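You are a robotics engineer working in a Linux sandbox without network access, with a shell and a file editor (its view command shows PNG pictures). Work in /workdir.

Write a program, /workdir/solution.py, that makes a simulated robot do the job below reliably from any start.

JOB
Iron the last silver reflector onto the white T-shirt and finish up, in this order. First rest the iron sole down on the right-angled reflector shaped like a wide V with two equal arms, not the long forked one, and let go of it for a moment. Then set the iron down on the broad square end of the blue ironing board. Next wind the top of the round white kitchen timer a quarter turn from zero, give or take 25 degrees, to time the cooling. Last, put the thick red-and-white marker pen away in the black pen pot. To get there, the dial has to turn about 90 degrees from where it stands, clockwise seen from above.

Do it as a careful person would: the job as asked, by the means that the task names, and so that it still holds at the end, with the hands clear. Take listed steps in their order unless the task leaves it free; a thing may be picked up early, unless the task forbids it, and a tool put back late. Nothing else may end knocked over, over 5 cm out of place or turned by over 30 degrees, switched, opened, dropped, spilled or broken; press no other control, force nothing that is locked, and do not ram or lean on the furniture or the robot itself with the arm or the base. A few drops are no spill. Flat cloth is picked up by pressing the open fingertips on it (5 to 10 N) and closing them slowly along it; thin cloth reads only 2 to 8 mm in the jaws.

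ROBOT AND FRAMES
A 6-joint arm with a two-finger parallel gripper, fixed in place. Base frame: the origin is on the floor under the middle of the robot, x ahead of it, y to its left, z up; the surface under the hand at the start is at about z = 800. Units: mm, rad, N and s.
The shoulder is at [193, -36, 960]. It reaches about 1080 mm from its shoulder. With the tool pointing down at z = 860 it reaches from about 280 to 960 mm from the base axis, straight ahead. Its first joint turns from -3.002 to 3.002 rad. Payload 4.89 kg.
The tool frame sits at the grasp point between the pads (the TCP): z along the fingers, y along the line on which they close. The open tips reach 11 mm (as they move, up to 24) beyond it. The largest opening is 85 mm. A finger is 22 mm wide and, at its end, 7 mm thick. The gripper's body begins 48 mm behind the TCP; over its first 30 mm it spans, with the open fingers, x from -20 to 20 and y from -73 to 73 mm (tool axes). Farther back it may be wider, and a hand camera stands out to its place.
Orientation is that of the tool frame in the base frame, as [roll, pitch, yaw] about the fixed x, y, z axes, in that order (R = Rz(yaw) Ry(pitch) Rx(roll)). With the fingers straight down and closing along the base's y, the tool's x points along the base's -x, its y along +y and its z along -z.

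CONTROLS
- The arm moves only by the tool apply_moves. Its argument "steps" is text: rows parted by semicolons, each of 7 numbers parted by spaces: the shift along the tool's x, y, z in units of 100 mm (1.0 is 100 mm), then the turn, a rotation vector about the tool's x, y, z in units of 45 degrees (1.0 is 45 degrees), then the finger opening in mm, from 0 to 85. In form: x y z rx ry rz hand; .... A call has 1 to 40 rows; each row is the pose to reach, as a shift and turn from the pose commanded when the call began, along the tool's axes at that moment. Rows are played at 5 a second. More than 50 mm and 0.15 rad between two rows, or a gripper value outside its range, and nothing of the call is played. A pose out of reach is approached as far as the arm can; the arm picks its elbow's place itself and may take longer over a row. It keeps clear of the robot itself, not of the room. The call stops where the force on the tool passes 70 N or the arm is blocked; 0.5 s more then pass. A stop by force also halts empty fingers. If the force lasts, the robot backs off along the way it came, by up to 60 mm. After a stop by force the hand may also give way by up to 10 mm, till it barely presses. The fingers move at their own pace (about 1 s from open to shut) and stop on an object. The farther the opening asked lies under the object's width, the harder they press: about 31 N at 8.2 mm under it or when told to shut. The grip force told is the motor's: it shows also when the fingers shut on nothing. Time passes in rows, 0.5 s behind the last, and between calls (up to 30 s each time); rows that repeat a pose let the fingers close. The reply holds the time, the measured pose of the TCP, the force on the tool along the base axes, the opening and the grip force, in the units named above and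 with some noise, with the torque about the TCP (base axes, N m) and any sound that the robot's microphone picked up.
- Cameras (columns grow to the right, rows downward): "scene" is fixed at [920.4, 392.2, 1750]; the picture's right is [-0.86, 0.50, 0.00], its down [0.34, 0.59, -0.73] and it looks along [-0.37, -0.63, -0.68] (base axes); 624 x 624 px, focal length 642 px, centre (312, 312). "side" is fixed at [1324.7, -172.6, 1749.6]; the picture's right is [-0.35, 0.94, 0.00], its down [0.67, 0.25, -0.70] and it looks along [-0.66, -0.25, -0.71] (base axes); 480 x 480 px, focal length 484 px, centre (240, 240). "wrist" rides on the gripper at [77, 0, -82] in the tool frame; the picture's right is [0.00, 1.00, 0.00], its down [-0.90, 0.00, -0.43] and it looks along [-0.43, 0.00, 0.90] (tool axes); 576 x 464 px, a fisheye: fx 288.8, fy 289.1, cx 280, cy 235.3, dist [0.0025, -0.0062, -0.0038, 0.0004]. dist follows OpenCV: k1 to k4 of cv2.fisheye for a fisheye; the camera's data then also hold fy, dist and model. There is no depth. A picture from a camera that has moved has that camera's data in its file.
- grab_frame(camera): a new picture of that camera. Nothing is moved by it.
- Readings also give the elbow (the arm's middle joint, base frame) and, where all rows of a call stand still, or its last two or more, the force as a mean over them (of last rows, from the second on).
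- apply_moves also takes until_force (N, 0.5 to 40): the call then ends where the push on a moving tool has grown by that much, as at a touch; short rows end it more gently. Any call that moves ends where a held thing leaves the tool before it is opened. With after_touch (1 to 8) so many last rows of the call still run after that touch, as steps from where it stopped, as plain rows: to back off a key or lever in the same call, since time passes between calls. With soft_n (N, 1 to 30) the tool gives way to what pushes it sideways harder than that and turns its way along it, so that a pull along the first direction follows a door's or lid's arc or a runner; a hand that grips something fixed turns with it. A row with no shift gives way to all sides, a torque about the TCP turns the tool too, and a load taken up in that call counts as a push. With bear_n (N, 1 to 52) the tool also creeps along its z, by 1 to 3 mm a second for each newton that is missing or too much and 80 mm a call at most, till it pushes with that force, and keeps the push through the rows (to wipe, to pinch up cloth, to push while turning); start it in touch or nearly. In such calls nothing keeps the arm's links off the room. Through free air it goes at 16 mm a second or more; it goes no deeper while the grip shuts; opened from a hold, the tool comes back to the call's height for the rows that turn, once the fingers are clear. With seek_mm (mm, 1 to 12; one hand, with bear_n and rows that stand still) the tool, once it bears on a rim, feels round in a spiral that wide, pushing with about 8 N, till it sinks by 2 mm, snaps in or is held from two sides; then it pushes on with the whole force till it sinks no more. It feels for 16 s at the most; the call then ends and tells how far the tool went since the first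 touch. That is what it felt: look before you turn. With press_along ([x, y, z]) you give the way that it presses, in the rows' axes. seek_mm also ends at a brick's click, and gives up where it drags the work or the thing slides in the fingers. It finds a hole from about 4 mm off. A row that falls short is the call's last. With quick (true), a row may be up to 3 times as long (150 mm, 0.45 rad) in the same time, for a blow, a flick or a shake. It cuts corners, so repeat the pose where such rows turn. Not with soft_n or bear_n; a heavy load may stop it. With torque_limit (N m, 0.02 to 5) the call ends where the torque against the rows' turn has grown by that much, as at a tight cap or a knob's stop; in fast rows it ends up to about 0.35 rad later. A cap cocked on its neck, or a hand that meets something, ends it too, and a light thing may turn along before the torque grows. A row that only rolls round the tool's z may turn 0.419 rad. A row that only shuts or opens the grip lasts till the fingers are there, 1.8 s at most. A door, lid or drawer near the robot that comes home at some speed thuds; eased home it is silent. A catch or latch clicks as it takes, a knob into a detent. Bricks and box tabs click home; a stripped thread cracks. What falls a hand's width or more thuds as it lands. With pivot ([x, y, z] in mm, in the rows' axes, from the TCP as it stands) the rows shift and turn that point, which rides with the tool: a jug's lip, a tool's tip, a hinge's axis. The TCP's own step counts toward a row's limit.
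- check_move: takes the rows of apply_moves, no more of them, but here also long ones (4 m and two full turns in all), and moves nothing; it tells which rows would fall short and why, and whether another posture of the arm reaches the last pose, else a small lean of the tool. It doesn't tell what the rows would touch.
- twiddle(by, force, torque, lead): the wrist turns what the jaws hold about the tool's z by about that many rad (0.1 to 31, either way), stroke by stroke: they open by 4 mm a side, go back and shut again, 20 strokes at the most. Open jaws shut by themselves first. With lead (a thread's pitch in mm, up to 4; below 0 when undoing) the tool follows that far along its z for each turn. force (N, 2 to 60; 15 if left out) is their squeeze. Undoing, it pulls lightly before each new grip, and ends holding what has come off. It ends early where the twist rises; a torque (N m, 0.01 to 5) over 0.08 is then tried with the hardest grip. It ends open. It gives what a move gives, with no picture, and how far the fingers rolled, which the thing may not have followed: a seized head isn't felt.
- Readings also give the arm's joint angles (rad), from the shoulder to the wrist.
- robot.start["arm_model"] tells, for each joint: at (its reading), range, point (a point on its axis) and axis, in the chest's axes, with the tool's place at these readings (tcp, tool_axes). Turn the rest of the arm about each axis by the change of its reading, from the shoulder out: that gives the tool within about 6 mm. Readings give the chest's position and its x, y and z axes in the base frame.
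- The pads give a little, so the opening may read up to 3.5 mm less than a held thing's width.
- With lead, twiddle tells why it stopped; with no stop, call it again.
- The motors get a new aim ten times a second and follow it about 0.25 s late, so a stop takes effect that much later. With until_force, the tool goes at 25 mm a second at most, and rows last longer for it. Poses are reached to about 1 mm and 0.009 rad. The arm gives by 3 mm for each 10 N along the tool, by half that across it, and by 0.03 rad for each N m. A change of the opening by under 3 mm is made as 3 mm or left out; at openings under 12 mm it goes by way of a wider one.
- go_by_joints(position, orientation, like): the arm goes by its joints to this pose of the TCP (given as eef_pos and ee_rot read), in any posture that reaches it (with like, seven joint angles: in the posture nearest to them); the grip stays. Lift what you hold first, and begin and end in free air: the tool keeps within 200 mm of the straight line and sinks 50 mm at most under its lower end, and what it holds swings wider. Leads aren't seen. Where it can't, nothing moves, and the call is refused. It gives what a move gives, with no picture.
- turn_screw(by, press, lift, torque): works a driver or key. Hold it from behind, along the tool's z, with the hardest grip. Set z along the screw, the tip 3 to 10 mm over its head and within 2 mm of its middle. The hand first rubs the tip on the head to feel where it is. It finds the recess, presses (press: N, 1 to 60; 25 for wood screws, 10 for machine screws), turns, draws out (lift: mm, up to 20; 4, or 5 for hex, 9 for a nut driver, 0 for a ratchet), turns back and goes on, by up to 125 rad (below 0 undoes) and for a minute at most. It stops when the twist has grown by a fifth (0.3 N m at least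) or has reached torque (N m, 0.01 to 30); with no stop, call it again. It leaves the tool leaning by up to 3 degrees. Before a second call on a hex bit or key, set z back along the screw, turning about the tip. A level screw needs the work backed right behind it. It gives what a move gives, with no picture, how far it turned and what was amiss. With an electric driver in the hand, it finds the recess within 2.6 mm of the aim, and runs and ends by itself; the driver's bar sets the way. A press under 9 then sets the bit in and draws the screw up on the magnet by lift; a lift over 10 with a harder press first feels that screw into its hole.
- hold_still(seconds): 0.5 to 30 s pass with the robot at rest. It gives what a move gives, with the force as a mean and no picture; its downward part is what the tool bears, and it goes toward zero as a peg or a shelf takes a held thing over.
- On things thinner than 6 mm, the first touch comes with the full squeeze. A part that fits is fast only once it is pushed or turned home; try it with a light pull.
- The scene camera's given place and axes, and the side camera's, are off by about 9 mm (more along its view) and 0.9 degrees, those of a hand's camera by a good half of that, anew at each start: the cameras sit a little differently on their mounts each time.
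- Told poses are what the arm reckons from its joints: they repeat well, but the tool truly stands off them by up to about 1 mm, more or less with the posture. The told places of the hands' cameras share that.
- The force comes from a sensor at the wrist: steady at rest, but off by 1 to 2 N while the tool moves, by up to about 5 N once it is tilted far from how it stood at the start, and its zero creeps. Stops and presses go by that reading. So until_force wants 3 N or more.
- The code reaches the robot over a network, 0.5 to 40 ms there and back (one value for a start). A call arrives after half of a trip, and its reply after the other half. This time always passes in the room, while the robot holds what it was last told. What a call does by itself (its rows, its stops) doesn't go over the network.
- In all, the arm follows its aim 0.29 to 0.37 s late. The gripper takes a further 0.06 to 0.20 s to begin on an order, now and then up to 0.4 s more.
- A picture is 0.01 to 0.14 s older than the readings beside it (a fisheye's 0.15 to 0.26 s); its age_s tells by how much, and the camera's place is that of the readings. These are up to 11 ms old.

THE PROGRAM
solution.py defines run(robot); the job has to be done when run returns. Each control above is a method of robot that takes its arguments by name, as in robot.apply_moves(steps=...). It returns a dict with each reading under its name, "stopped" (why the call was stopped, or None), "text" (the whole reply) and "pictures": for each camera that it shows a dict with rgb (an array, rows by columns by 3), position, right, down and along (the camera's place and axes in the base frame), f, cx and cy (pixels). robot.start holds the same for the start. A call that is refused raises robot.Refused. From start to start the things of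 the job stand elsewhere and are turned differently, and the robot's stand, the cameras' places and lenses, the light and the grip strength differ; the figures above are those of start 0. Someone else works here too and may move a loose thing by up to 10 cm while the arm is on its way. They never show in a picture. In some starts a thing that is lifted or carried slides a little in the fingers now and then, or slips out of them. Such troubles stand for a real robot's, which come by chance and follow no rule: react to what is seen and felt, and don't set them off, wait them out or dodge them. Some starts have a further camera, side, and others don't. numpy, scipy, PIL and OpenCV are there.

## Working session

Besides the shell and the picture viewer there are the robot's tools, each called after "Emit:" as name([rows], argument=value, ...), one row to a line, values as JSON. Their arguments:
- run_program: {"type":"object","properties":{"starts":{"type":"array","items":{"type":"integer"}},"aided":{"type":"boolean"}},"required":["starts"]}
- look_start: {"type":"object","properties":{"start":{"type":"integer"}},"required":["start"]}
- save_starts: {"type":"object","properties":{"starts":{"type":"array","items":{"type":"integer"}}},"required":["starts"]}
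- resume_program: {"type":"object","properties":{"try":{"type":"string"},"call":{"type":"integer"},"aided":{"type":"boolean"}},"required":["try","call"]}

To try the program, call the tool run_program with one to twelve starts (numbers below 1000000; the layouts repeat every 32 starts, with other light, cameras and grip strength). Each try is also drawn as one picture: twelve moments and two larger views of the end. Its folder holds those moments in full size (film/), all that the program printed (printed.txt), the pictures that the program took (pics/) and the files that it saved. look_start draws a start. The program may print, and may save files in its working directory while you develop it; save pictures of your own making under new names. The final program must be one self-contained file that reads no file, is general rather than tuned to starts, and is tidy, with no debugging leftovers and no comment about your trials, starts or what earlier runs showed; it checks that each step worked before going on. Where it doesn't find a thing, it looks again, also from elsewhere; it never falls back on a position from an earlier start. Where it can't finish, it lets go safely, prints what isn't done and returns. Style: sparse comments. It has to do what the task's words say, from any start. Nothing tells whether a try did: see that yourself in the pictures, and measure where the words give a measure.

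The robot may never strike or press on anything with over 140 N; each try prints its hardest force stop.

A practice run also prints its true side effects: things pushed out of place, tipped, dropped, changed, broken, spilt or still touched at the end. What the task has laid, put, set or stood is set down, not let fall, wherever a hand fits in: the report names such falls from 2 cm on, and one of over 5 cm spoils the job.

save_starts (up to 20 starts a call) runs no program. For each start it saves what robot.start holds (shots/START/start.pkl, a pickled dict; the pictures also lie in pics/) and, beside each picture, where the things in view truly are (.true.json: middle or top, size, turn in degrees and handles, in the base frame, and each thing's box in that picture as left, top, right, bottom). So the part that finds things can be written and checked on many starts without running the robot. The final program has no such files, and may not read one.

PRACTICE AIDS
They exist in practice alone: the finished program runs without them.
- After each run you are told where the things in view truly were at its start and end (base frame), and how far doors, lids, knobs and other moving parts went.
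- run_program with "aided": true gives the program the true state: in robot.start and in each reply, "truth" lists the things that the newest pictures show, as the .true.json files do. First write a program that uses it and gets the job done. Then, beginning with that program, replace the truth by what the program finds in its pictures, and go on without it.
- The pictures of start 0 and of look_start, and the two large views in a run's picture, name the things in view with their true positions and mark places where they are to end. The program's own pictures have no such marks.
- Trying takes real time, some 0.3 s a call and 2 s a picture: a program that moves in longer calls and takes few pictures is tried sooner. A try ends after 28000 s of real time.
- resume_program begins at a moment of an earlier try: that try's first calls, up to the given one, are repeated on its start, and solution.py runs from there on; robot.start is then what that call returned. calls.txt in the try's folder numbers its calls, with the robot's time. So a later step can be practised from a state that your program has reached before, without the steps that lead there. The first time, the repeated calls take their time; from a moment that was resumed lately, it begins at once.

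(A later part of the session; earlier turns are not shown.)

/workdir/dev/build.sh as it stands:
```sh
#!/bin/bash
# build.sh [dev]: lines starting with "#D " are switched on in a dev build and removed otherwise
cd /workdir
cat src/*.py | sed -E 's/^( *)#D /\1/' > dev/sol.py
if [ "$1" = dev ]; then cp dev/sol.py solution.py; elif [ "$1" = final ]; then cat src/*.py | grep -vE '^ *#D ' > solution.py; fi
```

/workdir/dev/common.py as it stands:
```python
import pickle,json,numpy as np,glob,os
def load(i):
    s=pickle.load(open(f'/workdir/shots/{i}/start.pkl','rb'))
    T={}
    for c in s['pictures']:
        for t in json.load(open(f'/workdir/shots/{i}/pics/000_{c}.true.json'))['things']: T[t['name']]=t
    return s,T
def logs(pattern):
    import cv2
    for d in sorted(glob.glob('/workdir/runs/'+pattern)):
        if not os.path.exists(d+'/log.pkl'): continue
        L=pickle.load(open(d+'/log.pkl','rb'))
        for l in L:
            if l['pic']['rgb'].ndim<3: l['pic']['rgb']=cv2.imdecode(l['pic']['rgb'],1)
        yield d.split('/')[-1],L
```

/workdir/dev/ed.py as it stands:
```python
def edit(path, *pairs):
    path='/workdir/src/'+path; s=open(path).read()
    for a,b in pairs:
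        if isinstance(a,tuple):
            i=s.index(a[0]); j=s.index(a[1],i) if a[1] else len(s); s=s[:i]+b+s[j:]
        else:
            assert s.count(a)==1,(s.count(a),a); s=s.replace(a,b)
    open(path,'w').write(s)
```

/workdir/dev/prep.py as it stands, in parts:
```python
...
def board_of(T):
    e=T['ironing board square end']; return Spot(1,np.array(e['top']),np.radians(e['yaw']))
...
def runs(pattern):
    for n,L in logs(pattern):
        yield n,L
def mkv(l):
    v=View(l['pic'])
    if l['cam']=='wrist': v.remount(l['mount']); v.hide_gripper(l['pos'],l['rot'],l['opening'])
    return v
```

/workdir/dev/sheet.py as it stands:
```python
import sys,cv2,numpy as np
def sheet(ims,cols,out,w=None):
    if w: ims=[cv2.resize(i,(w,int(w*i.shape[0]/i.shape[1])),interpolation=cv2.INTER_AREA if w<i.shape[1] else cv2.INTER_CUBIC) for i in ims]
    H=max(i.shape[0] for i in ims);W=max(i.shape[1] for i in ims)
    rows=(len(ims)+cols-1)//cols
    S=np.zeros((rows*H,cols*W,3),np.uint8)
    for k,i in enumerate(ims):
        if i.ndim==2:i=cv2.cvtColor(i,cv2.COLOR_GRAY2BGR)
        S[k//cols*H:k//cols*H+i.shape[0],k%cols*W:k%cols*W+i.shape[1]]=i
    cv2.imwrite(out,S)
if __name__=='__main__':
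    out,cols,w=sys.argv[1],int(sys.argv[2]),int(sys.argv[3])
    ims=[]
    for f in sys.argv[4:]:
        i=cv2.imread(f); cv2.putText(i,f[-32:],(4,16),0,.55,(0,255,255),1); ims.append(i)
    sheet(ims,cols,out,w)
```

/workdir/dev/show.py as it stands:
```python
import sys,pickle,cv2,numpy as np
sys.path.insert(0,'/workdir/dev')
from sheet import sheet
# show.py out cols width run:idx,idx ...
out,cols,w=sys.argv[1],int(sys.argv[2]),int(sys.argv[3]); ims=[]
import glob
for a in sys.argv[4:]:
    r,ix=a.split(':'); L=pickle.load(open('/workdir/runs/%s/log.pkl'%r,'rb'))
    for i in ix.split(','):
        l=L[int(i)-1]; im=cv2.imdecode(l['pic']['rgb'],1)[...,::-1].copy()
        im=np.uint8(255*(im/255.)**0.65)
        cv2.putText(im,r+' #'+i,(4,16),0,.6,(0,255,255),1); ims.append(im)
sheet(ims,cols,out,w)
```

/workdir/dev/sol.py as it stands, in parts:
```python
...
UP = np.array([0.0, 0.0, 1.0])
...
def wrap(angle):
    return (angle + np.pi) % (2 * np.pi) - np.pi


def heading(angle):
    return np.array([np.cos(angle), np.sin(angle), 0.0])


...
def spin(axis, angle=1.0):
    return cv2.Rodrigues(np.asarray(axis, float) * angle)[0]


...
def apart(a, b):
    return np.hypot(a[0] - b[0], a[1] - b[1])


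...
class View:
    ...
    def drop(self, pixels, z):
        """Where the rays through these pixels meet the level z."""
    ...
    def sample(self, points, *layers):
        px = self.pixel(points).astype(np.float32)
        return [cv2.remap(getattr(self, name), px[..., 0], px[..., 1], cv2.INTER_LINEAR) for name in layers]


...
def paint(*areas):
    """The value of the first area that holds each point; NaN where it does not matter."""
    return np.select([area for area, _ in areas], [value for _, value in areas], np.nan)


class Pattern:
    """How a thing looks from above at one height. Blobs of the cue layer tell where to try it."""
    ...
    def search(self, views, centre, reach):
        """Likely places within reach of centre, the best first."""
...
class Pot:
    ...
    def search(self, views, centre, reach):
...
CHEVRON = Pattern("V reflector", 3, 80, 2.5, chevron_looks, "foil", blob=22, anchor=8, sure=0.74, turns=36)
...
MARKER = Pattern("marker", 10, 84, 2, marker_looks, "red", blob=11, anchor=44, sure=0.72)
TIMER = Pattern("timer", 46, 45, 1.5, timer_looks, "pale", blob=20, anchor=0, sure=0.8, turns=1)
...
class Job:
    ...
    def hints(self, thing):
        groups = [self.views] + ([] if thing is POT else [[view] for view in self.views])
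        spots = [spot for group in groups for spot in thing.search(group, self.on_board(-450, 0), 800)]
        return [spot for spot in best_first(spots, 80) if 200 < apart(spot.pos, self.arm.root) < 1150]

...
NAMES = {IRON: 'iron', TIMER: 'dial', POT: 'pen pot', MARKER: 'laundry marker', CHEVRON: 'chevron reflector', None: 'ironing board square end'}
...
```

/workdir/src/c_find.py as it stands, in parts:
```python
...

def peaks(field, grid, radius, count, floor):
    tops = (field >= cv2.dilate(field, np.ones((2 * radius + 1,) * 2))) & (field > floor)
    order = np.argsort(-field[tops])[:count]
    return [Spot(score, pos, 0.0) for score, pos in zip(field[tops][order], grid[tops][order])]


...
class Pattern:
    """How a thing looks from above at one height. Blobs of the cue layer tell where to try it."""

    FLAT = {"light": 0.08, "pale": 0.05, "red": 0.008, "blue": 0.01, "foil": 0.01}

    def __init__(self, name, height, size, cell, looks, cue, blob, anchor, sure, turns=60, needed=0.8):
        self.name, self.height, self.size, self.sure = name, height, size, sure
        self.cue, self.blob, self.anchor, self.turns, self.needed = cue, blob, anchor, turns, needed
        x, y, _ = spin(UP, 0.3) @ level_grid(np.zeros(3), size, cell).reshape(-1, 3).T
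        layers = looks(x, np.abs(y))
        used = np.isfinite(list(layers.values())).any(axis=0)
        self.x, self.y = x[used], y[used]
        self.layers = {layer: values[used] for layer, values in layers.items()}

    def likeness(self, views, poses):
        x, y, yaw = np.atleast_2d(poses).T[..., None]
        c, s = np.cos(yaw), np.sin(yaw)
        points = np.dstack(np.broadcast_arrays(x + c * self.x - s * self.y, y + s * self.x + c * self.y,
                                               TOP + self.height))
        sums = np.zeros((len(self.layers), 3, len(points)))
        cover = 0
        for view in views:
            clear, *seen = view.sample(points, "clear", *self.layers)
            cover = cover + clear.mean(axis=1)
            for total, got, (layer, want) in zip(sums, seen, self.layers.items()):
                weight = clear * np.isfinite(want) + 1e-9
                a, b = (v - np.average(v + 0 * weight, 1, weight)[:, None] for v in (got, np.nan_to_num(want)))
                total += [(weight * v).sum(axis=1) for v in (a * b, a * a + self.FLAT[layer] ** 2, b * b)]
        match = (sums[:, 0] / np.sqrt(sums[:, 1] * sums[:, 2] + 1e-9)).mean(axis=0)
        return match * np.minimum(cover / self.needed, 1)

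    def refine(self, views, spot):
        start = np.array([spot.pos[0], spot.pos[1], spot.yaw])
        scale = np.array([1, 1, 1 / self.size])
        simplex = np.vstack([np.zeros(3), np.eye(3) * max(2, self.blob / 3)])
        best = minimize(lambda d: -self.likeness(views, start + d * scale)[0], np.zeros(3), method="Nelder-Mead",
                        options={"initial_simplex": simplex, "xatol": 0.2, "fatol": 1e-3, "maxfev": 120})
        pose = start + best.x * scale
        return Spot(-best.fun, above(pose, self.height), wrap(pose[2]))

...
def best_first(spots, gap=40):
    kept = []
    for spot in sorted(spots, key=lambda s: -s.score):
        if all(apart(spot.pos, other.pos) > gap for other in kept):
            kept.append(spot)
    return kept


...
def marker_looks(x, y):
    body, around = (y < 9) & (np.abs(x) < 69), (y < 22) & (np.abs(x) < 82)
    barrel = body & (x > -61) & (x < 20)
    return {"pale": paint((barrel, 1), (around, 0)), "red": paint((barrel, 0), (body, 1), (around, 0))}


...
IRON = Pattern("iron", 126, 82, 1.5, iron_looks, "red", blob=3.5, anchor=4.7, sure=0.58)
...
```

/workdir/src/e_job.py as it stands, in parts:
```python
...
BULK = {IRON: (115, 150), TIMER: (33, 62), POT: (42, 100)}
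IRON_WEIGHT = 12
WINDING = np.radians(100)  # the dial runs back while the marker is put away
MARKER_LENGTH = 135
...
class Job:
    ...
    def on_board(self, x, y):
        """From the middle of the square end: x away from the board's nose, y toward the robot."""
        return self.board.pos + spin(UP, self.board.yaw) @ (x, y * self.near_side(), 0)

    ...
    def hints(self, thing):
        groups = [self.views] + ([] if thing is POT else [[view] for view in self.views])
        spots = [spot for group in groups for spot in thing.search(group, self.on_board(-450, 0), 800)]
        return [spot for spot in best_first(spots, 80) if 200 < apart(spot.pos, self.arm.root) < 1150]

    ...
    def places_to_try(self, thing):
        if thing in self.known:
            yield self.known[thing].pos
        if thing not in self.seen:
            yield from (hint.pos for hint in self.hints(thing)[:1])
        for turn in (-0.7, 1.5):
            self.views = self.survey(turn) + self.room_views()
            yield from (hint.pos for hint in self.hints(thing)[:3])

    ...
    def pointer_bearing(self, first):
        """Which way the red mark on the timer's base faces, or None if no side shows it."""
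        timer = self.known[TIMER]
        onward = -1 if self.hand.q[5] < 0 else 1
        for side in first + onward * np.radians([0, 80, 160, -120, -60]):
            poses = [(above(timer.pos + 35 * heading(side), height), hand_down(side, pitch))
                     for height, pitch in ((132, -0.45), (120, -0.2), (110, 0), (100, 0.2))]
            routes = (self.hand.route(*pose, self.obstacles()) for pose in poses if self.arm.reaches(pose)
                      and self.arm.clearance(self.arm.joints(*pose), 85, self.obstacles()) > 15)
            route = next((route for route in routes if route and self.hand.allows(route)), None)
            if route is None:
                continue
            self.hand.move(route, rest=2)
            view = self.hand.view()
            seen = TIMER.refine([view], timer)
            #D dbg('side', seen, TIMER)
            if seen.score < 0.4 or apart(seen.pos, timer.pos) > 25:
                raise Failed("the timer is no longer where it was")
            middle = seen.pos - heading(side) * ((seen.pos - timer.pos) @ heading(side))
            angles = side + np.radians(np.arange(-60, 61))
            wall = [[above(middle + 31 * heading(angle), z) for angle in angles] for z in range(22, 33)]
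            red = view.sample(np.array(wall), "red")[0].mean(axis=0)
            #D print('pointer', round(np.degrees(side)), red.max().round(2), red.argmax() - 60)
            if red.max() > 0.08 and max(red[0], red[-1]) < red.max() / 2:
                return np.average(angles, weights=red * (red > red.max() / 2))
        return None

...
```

View /tmp/a.png

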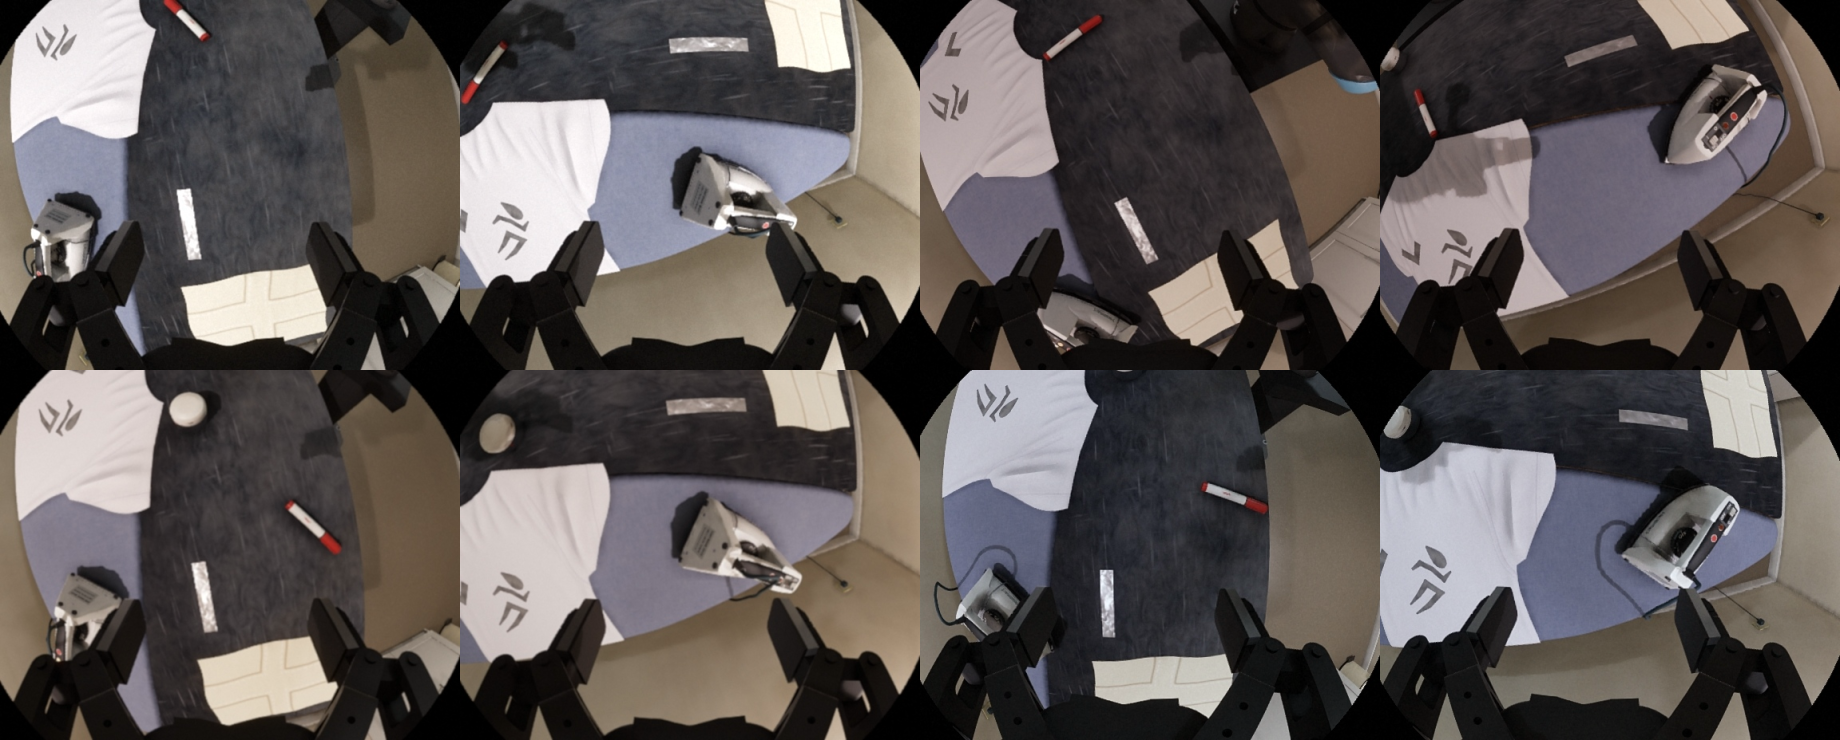

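```bash
cd /workdir && head -14 runs/015_start15/printed.txt | cut -c1-120; head -14 runs/011_start4/printed.txt | cut -c1-120; cd dev; cat > hint2.py <<'E'
from prep import *
import glob
class R:
    Refused=Exception
    def __init__(s,st): s.start=st
done=set()
for f in sorted(glob.glob('/workdir/runs/%s*/log.pkl'%sys.argv[1]))[::-1]:
    r=f.split('/')[-2]; s=int(r.split('start')[1])
    if s in done: continue
    done.add(s); L=pickle.load(open(f,'rb')); st,T=load(s%32)
    j=Job(R(st)); j.board=board_of(T); W=[l for l in L if l['cam']=='wrist']; m=W[6]['mount']
    for l in W[:5]: l['pic']['rgb']=cv2.imdecode(l['pic']['rgb'],1); l['mount']=m
    j.views=[mkv(l) for l in W[:5]]; out=[]
    loc=lambda p:((p-j.board.pos)@spin(UP,j.board.yaw))[:2].round().astype(int).tolist()
    for th in (CHEVRON,MARKER):
        t=W[4]['T'][NAMES[th]]['centre']
        out+=[[('%.2f'%h.score,'OK' if apart(h.pos,t)<40 else loc(h.pos)) for h in j.hints(th)[:2]]]
    print(s,*out)
E
python hint2.py '01[135]'
```

```text
#2 board0 ironing board square end 0.84 [ 740. -625.] -92 err [-30.   -4.7] -2
calib 861 0.39 [ 1.77  0.14 -0.12  0.   -0.    0.01]
#7 board ironing board square end 0.83 [ 760. -616.] -92 err [-10.1   3.6] -2
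#7 hint iron 0.84 [728. 378.] -69 err [-0.1  1.4] -0
#7 hint dial 0.84 [ 228. -202.] -0 err [-1.   1.2] -0
#7 hint pen pot 0.45 [ 247. -426.] 0 err [-1.6  0.9] -0
#8 inspect chevron reflector 0.51 [939.  -7.] -54 err [223.8 372.8] -0
#9 inspect chevron reflector 0.51 [939.  -8.] -59 err [223.6 372.1] -0
#10 inspect chevron reflector 0.49 [1019.  142.] 39 err [304.4 521.7] 0
#11 inspect chevron reflector 0.57 [ 934. -236.] -50 err [218.6 143.6] -0
#19 inspect chevron reflector 0.89 [ 716. -379.] 0 err [0.8 0.6] 0
#20 inspect iron 0.87 [728. 378.] -69 err [-0.3  0.6] -0
plan the iron 0.7 (0, 0, 0, 0, -141, 0)
#21 confirm iron 0.90 [727. 378.] -69 err [-0.7  1.2] -0
#2 board0 ironing board square end 0.80 [ 799. -305.] -92 err [-21.  -34.7] -2
calib 747 0.35 [ 7.12  8.57  2.03 -0.    0.02  0.01]
#7 board ironing board square end 0.80 [ 808. -266.] -91 err [-11.6   4.1] -1
#7 hint iron 0.74 [784. 638.] 136 err [0.7 1.2] -3
#7 hint dial 0.95 [507. 124.] -0 err [ 2.5 -0.6] -0
#7 hint pen pot 0.47 [ 378. -341.] 0 err [ 1.6 -0. ] 0
#8 inspect chevron reflector 0.53 [989. -96.] -50 err [224.1 -65.9] -0
#9 inspect chevron reflector 0.56 [1144. -250.] -133 err [ 378.7 -219.9] -0
#10 inspect chevron reflector 0.57 [985. -88.] -42 err [220.4 -57.7] -0
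#11 inspect chevron reflector 0.57 [ 992. -114.] 45 err [226.9 -83.8] 0
#19 inspect chevron reflector 0.92 [768. -30.] 0 err [3.  0.2] 0
#20 inspect iron 0.87 [783. 637.] 139 err [ 0.2 -0.3] 0
carry 4.4 (0, -5, -15, 0, 38, np.float64(0.0))
#21 confirm iron 0.88 [785. 637.] 139 err [ 1.9 -0.3] 0
9 [('0.78', 'OK'), ('0.69', [-921, -615])] [('0.87', 'OK'), ('0.47', [68, -561])]
7 [('0.93', 'OK'), ('0.65', [-577, 150])] [('0.91', 'OK'), ('0.51', [-1246, 86])]
15 [('0.62', [-579, 145]), ('0.59', [-191, 112])] [('0.87', 'OK'), ('0.48', [350, -562])]
13 [('0.85', 'OK'), ('0.59', [-68, 198])] [('0.90', 'OK'), ('0.47', [-630, -431])]
12 [('0.90', 'OK'), ('0.55', [-427, -28])] [('0.90', 'OK'), ('0.50', [-716, -532])]
11 [('0.81', 'OK'), ('0.61', [-158, 23])] [('0.89', 'OK'), ('0.48', [58, -559])]
10 [('0.92', 'OK'), ('0.52', [-423, -31])] [('0.90', 'OK'), ('0.45', [107, -561])]
1 [('0.85', 'OK'), ('0.58', [-544, 163])] [('0.88', 'OK'), ('0.54', [-868, -536])]
6 [('0.87', 'OK'), ('0.58', [93, 186])] [('0.86', 'OK'), ('0.46', [-784, -419])]
21 [('0.55', [-310, 200]), ('0.54', [-107, -50])] [('0.90', 'OK'), ('0.47', [-941, 98])]
19 [('0.88', 'OK'), ('0.56', [90, 185])] [('0.88', 'OK'), ('0.48', [-854, 172])]
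14 [('0.82', 'OK'), ('0.58', [-78, 199])] [('0.89', 'OK'), ('0.46', [51, -585])]
8 [('0.87', 'OK'), ('0.54', [-76, 197])] [('0.89', 'OK'), ('0.47', [118, -562])]
5 [('0.91', 'OK'), ('0.56', [67, 174])] [('0.90', 'OK'), ('0.54', [-715, 242])]
4 [('0.86', 'OK'), ('0.62', [-39, 198])] [('0.89', 'OK'), ('0.53', [-720, -590])]
2 [('0.91', 'OK'), ('0.59', [-158, 23])] [('0.90', 'OK'), ('0.47', [-683, 227])]
0 [('0.89', 'OK'), ('0.57', [-159, 21])] [('0.90', 'OK'), ('0.50', [55, -558])]
```

```bash
cd /workdir/dev && cat > mk5.py <<'E'
from prep import *
import glob
def looks(x,y):
    body, around = (y < 9) & (np.abs(x) < 69), (y < 22) & (np.abs(x) < 82)
    barrel = body & (x > -61) & (x < 20)
    return {"pale": paint((barrel, 1), (body,0),(around, 1)), "red": paint((barrel, 0), (body, 1), (around, 0))}
M=Pattern("marker", 10, 84, 2, looks, "red", blob=11, anchor=44, sure=0.72)
for n,L in runs('015_start1[0135]'):
    out=[[],[]]
    for k,l in enumerate(L):
        if l['cam']!='wrist' or 'laundry marker' not in l['T']: continue
        v=mkv(l); t=l['T']['laundry marker']['centre']; c=v.drop(np.array([280,235]),810)
        for o,P in zip(out,(MARKER,M)):
            o+=[(round(s.score,2),k+1,s.pos[:2].round().tolist()) for s in P.search([v],c,300) if apart(s.pos,t)>150]
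    print(n,[sorted(o)[::-1][:3] for o in out])
E
python mk5.py | sed 's/np.float64//g'
```

```text
015_start10 [[((0.5), 34, [-524.0, -843.0]), ((0.49), 34, [-427.0, -809.0]), ((0.47), 34, [-747.0, -890.0])], [((0.58), 34, [-756.0, -878.0]), ((0.57), 34, [-454.0, -802.0]), ((0.5), 35, [-282.0, -766.0])]]
015_start11 [[((0.5), 15, [221.0, -853.0]), ((0.5), 11, [1025.0, -241.0]), ((0.48), 17, [518.0, -634.0])], [((0.52), 28, [194.0, -323.0]), ((0.5), 28, [50.0, -438.0]), ((0.5), 17, [516.0, -635.0])]]
015_start13 [[((0.51), 28, [204.0, -671.0]), ((0.5), 21, [16.0, -443.0]), ((0.5), 12, [701.0, -590.0])], [((0.65), 27, [69.0, -919.0]), ((0.62), 27, [-86.0, -1188.0]), ((0.59), 21, [90.0, -345.0])]]
015_start15 [[((0.51), 37, [-252.0, -898.0]), ((0.5), 37, [-307.0, -958.0]), ((0.49), 37, [22.0, -631.0])], [((0.62), 31, [103.0, -391.0]), ((0.57), 41, [-26.0, -758.0]), ((0.54), 37, [-530.0, -1209.0])]]
```

```bash
cd /workdir/dev && cat > /tmp/e.py <<'E'
import sys; sys.path.insert(0,'/workdir/dev')
from ed import edit
edit('c_find.py',
('''        layers = looks(x, np.abs(y))
        used = np.isfinite(list(layers.values())).any(axis=0)
        self.x, self.y = x[used], y[used]
        self.layers = {layer: values[used] for layer, values in layers.items()}
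''','''        layers = looks(x, np.abs(y))
        used = np.isfinite(np.vstack(list(layers.values()))).any(axis=0)
        self.x, self.y = x[used], y[used]
        self.layers = {layer: np.atleast_2d(variants)[:, None, used] for layer, variants in layers.items()}
'''),
(("        sums = np.zeros((len(self.layers)","    def refine("),'''        sums, cover = dict.fromkeys(self.layers, 0), 0
        for view in views:
            clear, *seen = view.sample(points, "clear", *self.layers)
            cover = cover + clear.mean(axis=1)
            for got, (layer, want) in zip(seen, self.layers.items()):
                weight = clear * np.isfinite(want) + 1e-9
                a, b = (v - np.average(v + 0 * weight, 2, weight)[..., None] for v in (got, np.nan_to_num(want)))
                sums[layer] += np.array([(weight * v).sum(axis=2) for v in (a * b, a * a + FLAT[layer] ** 2, b * b)])
        match = sum((ab / np.sqrt(aa * bb + 1e-9)).max(axis=0) for ab, aa, bb in sums.values()) / len(sums)
        return match * np.minimum(cover / self.needed, 1)

'''),
('''    FLAT = {"light": 0.08, "pale": 0.05, "red": 0.008, "blue": 0.01, "foil": 0.01}

''',''),
("def peaks(field",'''FLAT = {"light": 0.08, "pale": 0.05, "red": 0.008, "blue": 0.01, "foil": 0.01}  # contrast that counts as none


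def peaks(field'''),
('''    return {"pale": paint((barrel, 1), (around, 0)), "red": paint((barrel, 0), (body, 1), (around, 0))}
''','''    table_or_shirt = np.array([[0], [1]])
    return {"pale": paint((barrel, 1), (body, 0), (around, table_or_shirt)),
            "red": paint((barrel, 0), (body, 1), (around, 0))}
'''),
("anchor=44, sure=0.72","anchor=44, sure=0.66"))
edit('e_job.py',
("IRON_WEIGHT = 12\n","ALONG_BOARD = {IRON: (-900, -650), CHEVRON: (-270, -500)}  # the board's bare nose; the shirt\nIRON_WEIGHT = 12\n"),
("        return [spot for spot in best_first(spots, 80) if 200",'''        if thing in ALONG_BOARD:
            spots = [s for s in spots if abs((s.pos - self.board.pos) @ heading(self.board.yaw + np.pi / 2)) < 200]
        return [spot for spot in best_first(spots, 80) if 200'''),
('''            yield from (hint.pos for hint in self.hints(thing)[:1])
''','''            yield from (hint.pos for hint in self.hints(thing)[:1] if hint.score > 0.9 * thing.sure)
        yield from (self.on_board(x, 0) for x in ALONG_BOARD.get(thing, ()))
'''))
E
python /tmp/e.py && ./build.sh dev && python hint2.py '015'; cat ../runs/015_start13/calls.txt | cut -c1-100 | tail -32
```

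```text
9 [('0.78', 'OK'), ('0.54', [-579, 128])] [('0.87', 'OK'), ('0.51', [63, -564])]
7 [('0.93', 'OK'), ('0.65', [-577, 150])] [('0.91', 'OK'), ('0.56', [-539, -481])]
15 [('0.62', [-579, 145]), ('0.59', [-191, 112])] [('0.87', 'OK'), ('0.52', [344, -562])]
13 [('0.85', 'OK'), ('0.59', [-68, 198])] [('0.90', 'OK'), ('0.52', [-628, -427])]
12 [('0.90', 'OK'), ('0.55', [-427, -28])] [('0.90', 'OK'), ('0.56', [91, -555])]
11 [('0.81', 'OK'), ('0.61', [-158, 23])] [('0.89', 'OK'), ('0.59', [-607, -439])]
10 [('0.92', 'OK'), ('0.52', [-423, -31])] [('0.90', 'OK'), ('0.52', [82, -565])]
1 [('0.85', 'OK'), ('0.58', [-544, 163])] [('0.88', 'OK'), ('0.60', [-870, -532])]
92 168.3 s apply_moves
93 168.3 s grab_frame
94 168.4 s check_move
95 173.5 s apply_moves
96 173.5 s grab_frame
97 176.6 s check_move
98 182.2 s apply_moves
99 182.3 s grab_frame
100 182.4 s check_move
101 190.5 s apply_moves
102 190.5 s grab_frame
103 192.4 s apply_moves
104 196.5 s apply_moves
105 197.4 s apply_moves
106 199.1 s apply_moves
107 200.5 s apply_moves
108 200.6 s check_move
109 209.2 s apply_moves
110 210.7 s apply_moves
111 210.7 s grab_frame
112 215.5 s apply_moves
113 220.0 s apply_moves
114 220.0 s grab_frame
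115 221.9 s apply_moves
116 223.8 s apply_moves
117 223.9 s check_move
118 227.9 s apply_moves
119 228.0 s grab_frame
120 228.1 s grab_frame
121 228.2 s check_move
122 230.6 s apply_moves
123 230.7 s grab_frame
```

Emit:
run_program(starts=[1,9,10,12,17,20,26], aided=true)

```text
start 1: the program ran to its end; ended at 235 s after 120 calls; force stops 0; side effects: none; picture: runs/016_start1/film.png
truly, at the start (base frame, mm): iron middle [1035.0, -225.0, 872.0], turned 10.0 degrees; chevron reflector middle [520.0, -633.0, 803.0], its own corners [[528.0, -588.0, 804.0], [474.0, -641.0, 805.0], [545.0, -659.0, 802.0], [545.0, -659.0, 802.0]], 100% lying open; ironing board square end top [389.0, -841.0, 800.0], turned -135.0 degrees; dial middle [556.0, -248.0, 848.0], turned to 0.0 degrees (shut 0.0, open 355.0); laundry marker middle [612.0, 57.0, 809.0], turned 84.0 degrees; pen pot middle [206.0, -304.0, 849.0], turned -129.0 degrees
truly, at the end (base frame, mm): iron middle [374.0, -827.0, 872.0], turned 111.0 degrees; chevron reflector middle [520.0, -633.0, 802.0], its own corners [[528.0, -588.0, 804.0], [474.0, -641.0, 802.0], [545.0, -659.0, 802.0], [545.0, -659.0, 802.0]], 100% lying open; ironing board square end top [389.0, -841.0, 800.0], turned -135.0 degrees; dial middle [556.0, -250.0, 848.0], turned to 92.9 degrees (shut 0.0, open 355.0); laundry marker middle [203.0, -307.0, 872.0], turned 169.0 degrees; pen pot middle [206.0, -304.0, 849.0], turned -129.0 degrees; kitchen timer middle [556.0, -250.0, 817.0], turned 72.0 degrees
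truly, parts that move: dial turns from 0 (shut) to 355 (open) degrees: 0 at the start, 0 to 99.8 on the way, 92.9 at the end; iron heat dial turns from 0 (shut) to 270 (open) degrees: 200 at the start, 200 to 200 on the way, 200 at the end; iron power slider slides from 0 (shut) to 13 (open) mm: 13 at the start, 13 to 13 on the way, 13 at the end

start 9: the program ran to its end; ended at 304 s after 159 calls; force stops 0; side effects: none; picture: runs/016_start9/film.png
truly, at the start (base frame, mm): iron middle [1049.0, -238.0, 872.0], turned 19.0 degrees; chevron reflector middle [520.0, -633.0, 803.0], its own corners [[528.0, -588.0, 804.0], [474.0, -641.0, 805.0], [545.0, -659.0, 802.0], [545.0, -659.0, 802.0]], 100% lying open; ironing board square end top [389.0, -841.0, 800.0], turned -135.0 degrees; dial middle [315.0, -268.0, 848.0], turned to 0.0 degrees (shut 0.0, open 355.0); laundry marker middle [500.0, -281.0, 809.0], turned -108.0 degrees; pen pot middle [368.0, -383.0, 849.0], turned -30.0 degrees; reflector strip middle [834.0, -42.0, 800.0], its own corners [[879.0, 13.0, 800.0], [773.0, -79.0, 800.0], [790.0, -98.0, 800.0], [896.0, -6.0, 800.0]], 100% lying open
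truly, at the end (base frame, mm): iron middle [375.0, -831.0, 872.0], turned 91.0 degrees; chevron reflector middle [520.0, -633.0, 802.0], its own corners [[528.0, -588.0, 802.0], [474.0, -641.0, 803.0], [546.0, -659.0, 802.0], [546.0, -659.0, 802.0]], 100% lying open; ironing board square end top [389.0, -841.0, 800.0], turned -135.0 degrees; dial middle [315.0, -271.0, 848.0], turned to 88.5 degrees (shut 0.0, open 355.0); laundry marker middle [366.0, -382.0, 872.0], turned -90.0 degrees; pen pot middle [368.0, -383.0, 849.0], turned -30.0 degrees; drop-shaped reflector middle [663.0, -509.0, 802.0], its own corners [[671.0, -494.0, 802.0], [633.0, -507.0, 802.0], [667.0, -525.0, 802.0], [693.0, -508.0, 802.0]], 100% lying open; kitchen timer middle [315.0, -271.0, 817.0], turned 167.0 degrees; wavy reflector middle [669.0, -542.0, 802.0], its own corners [[706.0, -513.0, 802.0], [622.0, -572.0, 802.0], [628.0, -575.0, 802.0], [707.0, -546.0, 802.0]], 100% lying open; iron power slider middle [374.0, -774.0, 927.0], slid to 13.0 (shut 0.0, open 13.0); forked reflector middle [680.0, -613.0, 802.0], its own corners [[663.0, -570.0, 802.0], [663.0, -570.0, 802.0], [676.0, -671.0, 802.0], [717.0, -564.0, 802.0]], 100% lying open; t-shirt middle [680.0, -583.0, 779.0], its own corners [[742.0, -221.0, 803.0], [329.0, -649.0, 803.0], [644.0, -863.0, 597.0], [960.0, -547.0, 597.0]], 72% lying open; iron heat dial middle [376.0, -852.0, 868.0], turned to 200.0 degrees (shut 0.0, open 270.0)
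truly, parts that move: dial turns from 0 (shut) to 355 (open) degrees: 0 at the start, 0 to 97 on the way, 88.5 at the end; iron heat dial turns from 0 (shut) to 270 (open) degrees: 200 at the start, 200 to 200 on the way, 200 at the end; iron power slider slides from 0 (shut) to 13 (open) mm: 13 at the start, 13 to 13 on the way, 13 at the end

start 10: the program ran to its end; ended at 270 s after 132 calls; force stops 0; side effects: none; picture: runs/016_start10/film.png
truly, at the start (base frame, mm): iron middle [879.0, -340.0, 872.0], turned -39.0 degrees; chevron reflector middle [520.0, -704.0, 803.0], its own corners [[528.0, -658.0, 804.0], [475.0, -711.0, 804.0], [546.0, -729.0, 802.0], [546.0, -729.0, 802.0]], 100% lying open; ironing board square end top [389.0, -912.0, 800.0], turned -135.0 degrees; dial middle [375.0, -320.0, 848.0], turned to 0.0 degrees (shut 0.0, open 355.0); laundry marker middle [547.0, -90.0, 809.0], turned 119.0 degrees; pen pot middle [67.0, -674.0, 849.0], turned 82.0 degrees; kitchen timer middle [375.0, -320.0, 817.0], turned -17.0 degrees
truly, at the end (base frame, mm): iron middle [375.0, -900.0, 872.0], turned 110.0 degrees; chevron reflector middle [520.0, -704.0, 802.0], its own corners [[528.0, -658.0, 803.0], [474.0, -712.0, 802.0], [546.0, -729.0, 802.0], [546.0, -729.0, 802.0]], 100% lying open; ironing board square end top [389.0, -912.0, 800.0], turned -135.0 degrees; dial middle [378.0, -319.0, 848.0], turned to 92.5 degrees (shut 0.0, open 355.0); laundry marker middle [65.0, -674.0, 872.0], turned -146.0 degrees; pen pot middle [67.0, -674.0, 849.0], turned 82.0 degrees; iron heat dial middle [382.0, -920.0, 868.0], turned to 200.0 degrees (shut 0.0, open 270.0); pencil middle [-113.0, -919.0, 804.0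], turned -126.0 degrees; ruler middle [-170.0, -891.0, 801.0], turned -139.0 degrees
truly, parts that move: dial turns from 0 (shut) to 355 (open) degrees: 0 at the start, 0 to 99.9 on the way, 92.5 at the end; iron heat dial turns from 0 (shut) to 270 (open) degrees: 200 at the start, 200 to 200 on the way, 200 at the end; iron power slider slides from 0 (shut) to 13 (open) mm: 13 at the start, 13 to 13 on the way, 13 at the end

start 12: the program ran to its end; ended at 279 s after 150 calls; force stops 0; side effects: none; picture: runs/016_start12/film.png
truly, at the start (base frame, mm): iron middle [888.0, -336.0, 873.0], turned 44.0 degrees; chevron reflector middle [520.0, -704.0, 803.0], its own corners [[528.0, -658.0, 804.0], [475.0, -711.0, 805.0], [546.0, -729.0, 802.0], [546.0, -729.0, 802.0]], 100% lying open; ironing board square end top [389.0, -912.0, 800.0], turned -135.0 degrees; dial middle [231.0, -356.0, 848.0], turned to 0.0 degrees (shut 0.0, open 355.0); laundry marker middle [542.0, -122.0, 809.0], turned 107.0 degrees; pen pot middle [196.0, -501.0, 849.0], turned 25.0 degrees; kitchen timer middle [231.0, -356.0, 817.0], turned -74.0 degrees
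truly, at the end (base frame, mm): iron middle [378.0, -892.0, 872.0], turned 110.0 degrees; chevron reflector middle [520.0, -704.0, 802.0], its own corners [[528.0, -658.0, 803.0], [474.0, -712.0, 802.0], [546.0, -729.0, 802.0], [546.0, -729.0, 802.0]], 100% lying open; ironing board square end top [389.0, -912.0, 800.0], turned -135.0 degrees; dial middle [234.0, -356.0, 848.0], turned to 90.2 degrees (shut 0.0, open 355.0); laundry marker middle [193.0, -501.0, 871.0], turned -155.0 degrees; pen pot middle [196.0, -501.0, 849.0], turned 25.0 degrees; kitchen timer middle [234.0, -356.0, 817.0], turned -76.0 degrees; iron power slider middle [358.0, -839.0, 927.0], slid to 13.0 (shut 0.0, open 13.0); iron heat dial middle [385.0, -912.0, 868.0], turned to 200.0 degrees (shut 0.0, open 270.0)
truly, parts that move: dial turns from 0 (shut) to 355 (open) degrees: 0 at the start, 0 to 98.3 on the way, 90.2 at the end; iron power slider slides from 0 (shut) to 13 (open) mm: 13 at the start, 13 to 13 on the way, 13 at the end; iron heat dial turns from 0 (shut) to 270 (open) degrees: 200 at the start, 200 to 200 on the way, 200 at the end

start 17: the program ran to its end; ended at 260 s after 134 calls; force stops 0; side effects: none; picture: runs/016_start17/film.png
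truly, at the start (base frame, mm): iron middle [793.0, 676.0, 872.0], turned -1.0 degrees; chevron reflector middle [765.0, -30.0, 803.0], its own corners [[739.0, 8.0, 804.0], [739.0, -68.0, 805.0], [801.0, -30.0, 802.0], [801.0, -30.0, 802.0]], 100% lying open; ironing board square end top [820.0, -270.0, 800.0], turned -90.0 degrees; dial middle [409.0, 414.0, 848.0], turned to 0.0 degrees (shut 0.0, open 355.0); laundry marker middle [353.0, 151.0, 809.0], turned -113.0 degrees; pen pot middle [303.0, -94.0, 849.0], turned -158.0 degrees
truly, at the end (base frame, mm): iron middle [804.0, -275.0, 872.0], turned 161.0 degrees; chevron reflector middle [765.0, -30.0, 802.0], its own corners [[739.0, 8.0, 803.0], [739.0, -68.0, 802.0], [802.0, -30.0, 802.0], [802.0, -30.0, 802.0]], 100% lying open; ironing board square end top [820.0, -270.0, 800.0], turned -90.0 degrees; dial middle [413.0, 413.0, 848.0], turned to 93.8 degrees (shut 0.0, open 355.0); laundry marker middle [303.0, -95.0, 872.0], turned 99.0 degrees; pen pot middle [303.0, -94.0, 849.0], turned -158.0 degrees
truly, parts that move: dial turns from 0 (shut) to 355 (open) degrees: 0 at the start, 0 to 100.3 on the way, 93.8 at the end; iron heat dial turns from 0 (shut) to 270 (open) degrees: 200 at the start, 200 to 200 on the way, 200 at the end; iron power slider slides from 0 (shut) to 13 (open) mm: 13 at the start, 13 to 13 on the way, 13 at the end

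start 20: the program ran to its end; ended at 314 s after 154 calls; force stops 0; side effects: none; picture: runs/016_start20/film.png
truly, at the start (base frame, mm): iron middle [993.0, -160.0, 872.0], turned -25.0 degrees; chevron reflector middle [485.0, -668.0, 803.0], its own corners [[492.0, -623.0, 804.0], [439.0, -676.0, 805.0], [510.0, -694.0, 802.0], [510.0, -694.0, 802.0]], 100% lying open; ironing board square end top [354.0, -877.0, 800.0], turned -135.0 degrees; dial middle [431.0, -277.0, 848.0], turned to 0.0 degrees (shut 0.0, open 355.0); laundry marker middle [547.0, -193.0, 809.0], turned 75.0 degrees; pen pot middle [233.0, -445.0, 849.0], turned 66.0 degrees
truly, at the end (base frame, mm): iron middle [340.0, -883.0, 872.0], turned 87.0 degrees; chevron reflector middle [485.0, -668.0, 802.0], its own corners [[492.0, -623.0, 802.0], [439.0, -676.0, 803.0], [510.0, -694.0, 802.0], [510.0, -694.0, 802.0]], 100% lying open; ironing board square end top [354.0, -877.0, 800.0], turned -135.0 degrees; dial middle [432.0, -279.0, 848.0], turned to 89.2 degrees (shut 0.0, open 355.0); laundry marker middle [230.0, -445.0, 872.0], turned 161.0 degrees; pen pot middle [233.0, -445.0, 849.0], turned 66.0 degrees; kitchen timer middle [432.0, -279.0, 817.0], turned 118.0 degrees
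truly, parts that move: dial turns from 0 (shut) to 355 (open) degrees: 0 at the start, 0 to 99.8 on the way, 89.2 at the end; iron heat dial turns from 0 (shut) to 270 (open) degrees: 200 at the start, 200 to 200.1 on the way, 200.1 at the end; iron power slider slides from 0 (shut) to 13 (open) mm: 13 at the start, 13 to 13 on the way, 13 at the end

start 26: the program ran to its end; ended at 244 s after 130 calls; force stops 0; side effects: none; picture: runs/016_start26/film.png
truly, at the start (base frame, mm): iron middle [920.0, -349.0, 872.0], turned -19.0 degrees; chevron reflector middle [485.0, -668.0, 803.0], its own corners [[492.0, -623.0, 804.0], [439.0, -676.0, 805.0], [510.0, -694.0, 802.0], [510.0, -694.0, 802.0]], 100% lying open; ironing board square end top [354.0, -877.0, 800.0], turned -135.0 degrees; dial middle [284.0, -452.0, 848.0], turned to 0.0 degrees (shut 0.0, open 355.0); laundry marker middle [263.0, -205.0, 809.0], turned -148.0 degrees; pen pot middle [144.0, -428.0, 849.0], turned 3.0 degrees; kitchen timer middle [284.0, -452.0, 817.0], turned 9.0 degrees
truly, at the end (base frame, mm): iron middle [339.0, -866.0, 872.0], turned 108.0 degrees; chevron reflector middle [485.0, -668.0, 802.0], its own corners [[492.0, -623.0, 803.0], [439.0, -676.0, 802.0], [510.0, -694.0, 802.0], [510.0, -694.0, 802.0]], 100% lying open; ironing board square end top [354.0, -877.0, 800.0], turned -135.0 degrees; dial middle [282.0, -451.0, 848.0], turned to 92.3 degrees (shut 0.0, open 355.0); laundry marker middle [143.0, -428.0, 872.0], turned 52.0 degrees; pen pot middle [144.0, -428.0, 849.0], turned 3.0 degrees; kitchen timer middle [282.0, -451.0, 817.0], turned 8.0 degrees; iron power slider middle [321.0, -812.0, 927.0], slid to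 13.0 (shut 0.0, open 13.0)
truly, parts that move: dial turns from 0 (shut) to 355 (open) degrees: 0 at the start, 0 to 100.9 on the way, 92.3 at the end; iron heat dial turns from 0 (shut) to 270 (open) degrees: 200 at the start, 200 to 200 on the way, 200 at the end; iron power slider slides from 0 (shut) to 13 (open) mm: 13 at the start, 13 to 13 on the way, 13 at the end
```

```bash
cd /workdir && cat > dev/b2.sh <<'E'
#!/bin/bash
for d in /workdir/runs/$1*; do echo "== $(basename $d)"; grep -E 'Trouble|Stopped|All done|^STOP.*left the tool|Error|^wound [1-9]|^in pot [0-9]|^plan the iron|refused|^gripped roll|SHORT' $d/printed.txt | sed -E 's/^gripped roll [0-9.]+ t ([0-9.]+) \[[^]]*\] (F \[[^]]*\]) T \[[^]]*\]/   grip \1 \2/; s/^STOP t ([0-9.]+ \[[^]]*\]).*left the tool.*/SLIP \1/' | cut -c1-110 | uniq; done
E
chmod +x dev/b2.sh; dev/b2.sh 016
```

```text
== 016_start1
plan the iron 3.6 (0, 20, -3, 0, 168, 6)
   grip 63.5 F [ 2.52  5.18 19.5 ] open 32.4 22.8 
plan the iron 0.4 (1, 5, 0, 0, -66, 0)
   grip 110.2 F [0.04 0.   0.25] open 32.4 23.1 
wound 98.5 True True
in pot 201 123.0
All done.
== 016_start10
plan the iron 2.5 (0, 15, 0, 20, -124, 0)
   grip 72.1 F [ 0.05  2.06 12.37] open 33.1 25.2 
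plan the iron 1.3 (1, 20, 0, 0, -95, 0)
   grip 117.9 F [-1.66 -0.72  1.29] open 32.4 25.8 
wound 99.7 True True
in pot 181 129.0
All done.
== 016_start12
plan the iron 2.8 (0, 5, 0, 0, 134, 0)
   grip 61.8 F [0.2  1.24 5.75] open 35.0 29.2 
Trouble: the fingers missed the iron's handle or caught its cord.
plan the iron 4.4 (0, -10, -6, 0, 128, 0)
   grip 81.7 F [ 1.07  2.99 -0.15] open 32.3 30.2 
plan the iron 1.2 (1, 20, 0, 0, -67, 0)
   grip 127.5 F [-0.84  0.24  0.76] open 32.3 30.1 
wound 97.2 True True
Trouble: the marker is no longer where it was.
in pot 215 134.0
All done.
== 016_start17
plan the iron 4.5 (0, 25, 3, 0, -136, 0)
   grip 70.9 F [-10.91   0.13  30.1 ] open 32.4 21.4 
plan the iron 0.3 (0, 0, 0, 0, -62, 0)
   grip 106.2 F [ 3.  -1.9 15.7] open 59.1 13.6 
Trouble: the fingers missed the iron's handle or caught its cord.
plan the iron 0.8 (1, 15, 0, 0, -65, 0)
   grip 130.9 F [0.34 0.54 0.64] open 32.4 21.3 
wound 98.8 True True
in pot 209 109.0
All done.
== 016_start20
plan the iron 5.0 (1, -15, 0, -90, 112, 6)
   grip 72.1 F [-0.45  1.44 10.41] open 32.8 27.5 
plan the iron 0.6 (0, -10, 0, 0, 25, 0)
   grip 112.4 F [-2.2  0.5 20.7] open 58.8 19.4 
Trouble: the fingers missed the iron's handle or caught its cord.
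plan the iron 2.0 (1, 25, 0, -20, 7, 0)
   grip 140.9 F [2.54 2.01 4.08] open 33.6 28.3 
wound 98.7 True True
Trouble: the fingers missed the marker.
in pot 192 128.0
All done.
== 016_start26
plan the iron 2.2 (0, 15, 0, 0, 198, 0)
   grip 62.8 F [ 4.53  4.34 11.65] open 32.5 40.6 
plan the iron 0.6 (1, 10, 0, 0, -72, 0)
   grip 110.7 F [-0.47  1.41  0.19] open 32.5 40.7 
wound 99.6 True False
in pot 87 131.0
All done.
== 016_start9
plan the iron 8.2 (0, 25, -6, -100, 60, 0)
   grip 78.1 F [ 3.86  4.14 29.92] open 32.6 39.5 
plan the iron 0.7 (0, -10, 0, 0, 29, 0)
   grip 123.2 F [-2.62  0.16 25.5 ] open 36.4 39.9 
Trouble: the fingers missed the iron's handle or caught its cord.
plan the iron 2.0 (1, 25, 0, -20, 8, 0)
   grip 151.8 F [ 0.02  1.29 -0.38] open 32.6 39.4 
wound 94.5 True True
Trouble: the marker is no longer where it was.
in pot 343 130.0
All done.
```

```bash
cd /workdir && for s in 9 20; do grep -E "laundry marker|Trouble" runs/016_start$s/printed.txt | cut -c1-130; done; grep -E "side dial|^pointer|^wound" runs/016_start26/printed.txt; grep -E "^#.* iron" runs/016_start17/printed.txt
```

```text
Trouble: the fingers missed the iron's handle or caught its cord.
#33 inspect laundry marker 0.88 [ 501. -281.] -108 err [1.  0.2] -0
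#34 confirm laundry marker 0.87 [ 543. -237.] -108 err [-8.2 -9.7] 0
Trouble: the marker is no longer where it was.
#35 inspect laundry marker 0.88 [ 553. -226.] -108 err [2.  0.7] 0
#36 inspect laundry marker 0.89 [ 552. -228.] -108 err [ 1.4 -0.7] 0
#37 confirm laundry marker 0.86 [ 552. -225.] -108 err [1.5 1.8] 0
      true laundry marker [366.0, -382.0, 999.0] -45.0 90 [931.0, 1067.0]
      true laundry marker [366.0, -382.0, 872.0] -50.0 90 [804.0, 939.0]
Trouble: the fingers missed the iron's handle or caught its cord.
#29 inspect laundry marker 0.89 [ 546. -194.] 75 err [-0.6 -0.5] -0
#30 confirm laundry marker 0.89 [ 545. -195.] 74 err [-1.8 -1.6] -1
Trouble: the fingers missed the marker.
#31 inspect laundry marker 0.91 [ 612. -122.] 72 err [0.3 1.3] -1
#32 inspect laundry marker 0.91 [ 612. -124.] 72 err [-0.5 -0.6] -1
#33 confirm laundry marker 0.92 [ 613. -122.] 72 err [1.3 0.6] -1
      true laundry marker [231.0, -447.0, 1000.0] 94.0 90 [932.0, 1068.0]
      true laundry marker [230.0, -446.0, 872.0] 95.0 90 [804.0, 939.0]
#20 side dial 0.73 [ 272. -445.] 2 err [-11.9   7.2] 0
pointer -33 0.24 -50
wound 0.0 False True
#22 side dial 0.62 [ 288. -452.] -6 err [ 6.3 -0.7] -0
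pointer -3 0.0 -60
#23 side dial 0.76 [ 279. -466.] 7 err [ -2.7 -15.2] 0
pointer 77 0.0 -60
#24 side dial 0.69 [ 295. -457.] -2 err [13.1 -5.7] -0
pointer -203 0.0 -60
#25 side dial 0.80 [ 293. -443.] 8 err [11.4  8.5] 0
pointer -143 0.05 60
wound 99.6 True False
#2 board0 ironing board square end 0.81 [ 808. -278.] -93 err [-12.   -8.1] -3
#7 board ironing board square end 0.83 [ 807. -267.] -91 err [-12.7   2.7] -1
#7 hint iron 0.73 [794. 678.] 2 err [1.  1.8] 3
#9 inspect iron 0.87 [793. 676.] -1 err [ 0.3 -0.2] -0
#10 confirm iron 0.88 [793. 675.] -1 err [-0.2 -0.6] -0
#13 inspect iron 0.92 [759. -37.] -138 err [-1.   0.2] 0
#14 confirm iron 0.87 [761. -35.] -138 err [0.6 1.8] 0
#16 inspect iron 0.92 [754. -32.] -135 err [-0.3  0.8] 0
#17 confirm iron 0.90 [753. -35.] -134 err [-0.9 -1.9] 1
#20 inspect iron 0.93 [ 803. -275.] 160 err [-1.1  0. ] -1
```

```bash
cd /workdir/dev && cat > /tmp/e.py <<'E'
import sys; sys.path.insert(0,'/workdir/dev')
from ed import edit
edit('e_job.py',
('''        timer = self.known[TIMER]
        onward = -1 if self.hand.q[5] < 0 else 1
        for side in first + onward * np.radians([0, 80, 160, -120, -60]):
''','''        timer, tried = self.known[TIMER], []
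        for side in first + np.radians(sorted(range(-168, 169, 24), key=abs)):
            if any(abs(wrap(side - other)) < 1 for other in tried):
                continue
'''),
("            view = self.hand.view()\n            seen = TIMER","            tried.append(side)\n            view = self.hand.view()\n            seen = TIMER"))
E
python /tmp/e.py; python show.py /tmp/a.png 4 460 016_start17:9,10,13,14 016_start20:9,10,13 016_start26:13
```

```text
(no output)
```

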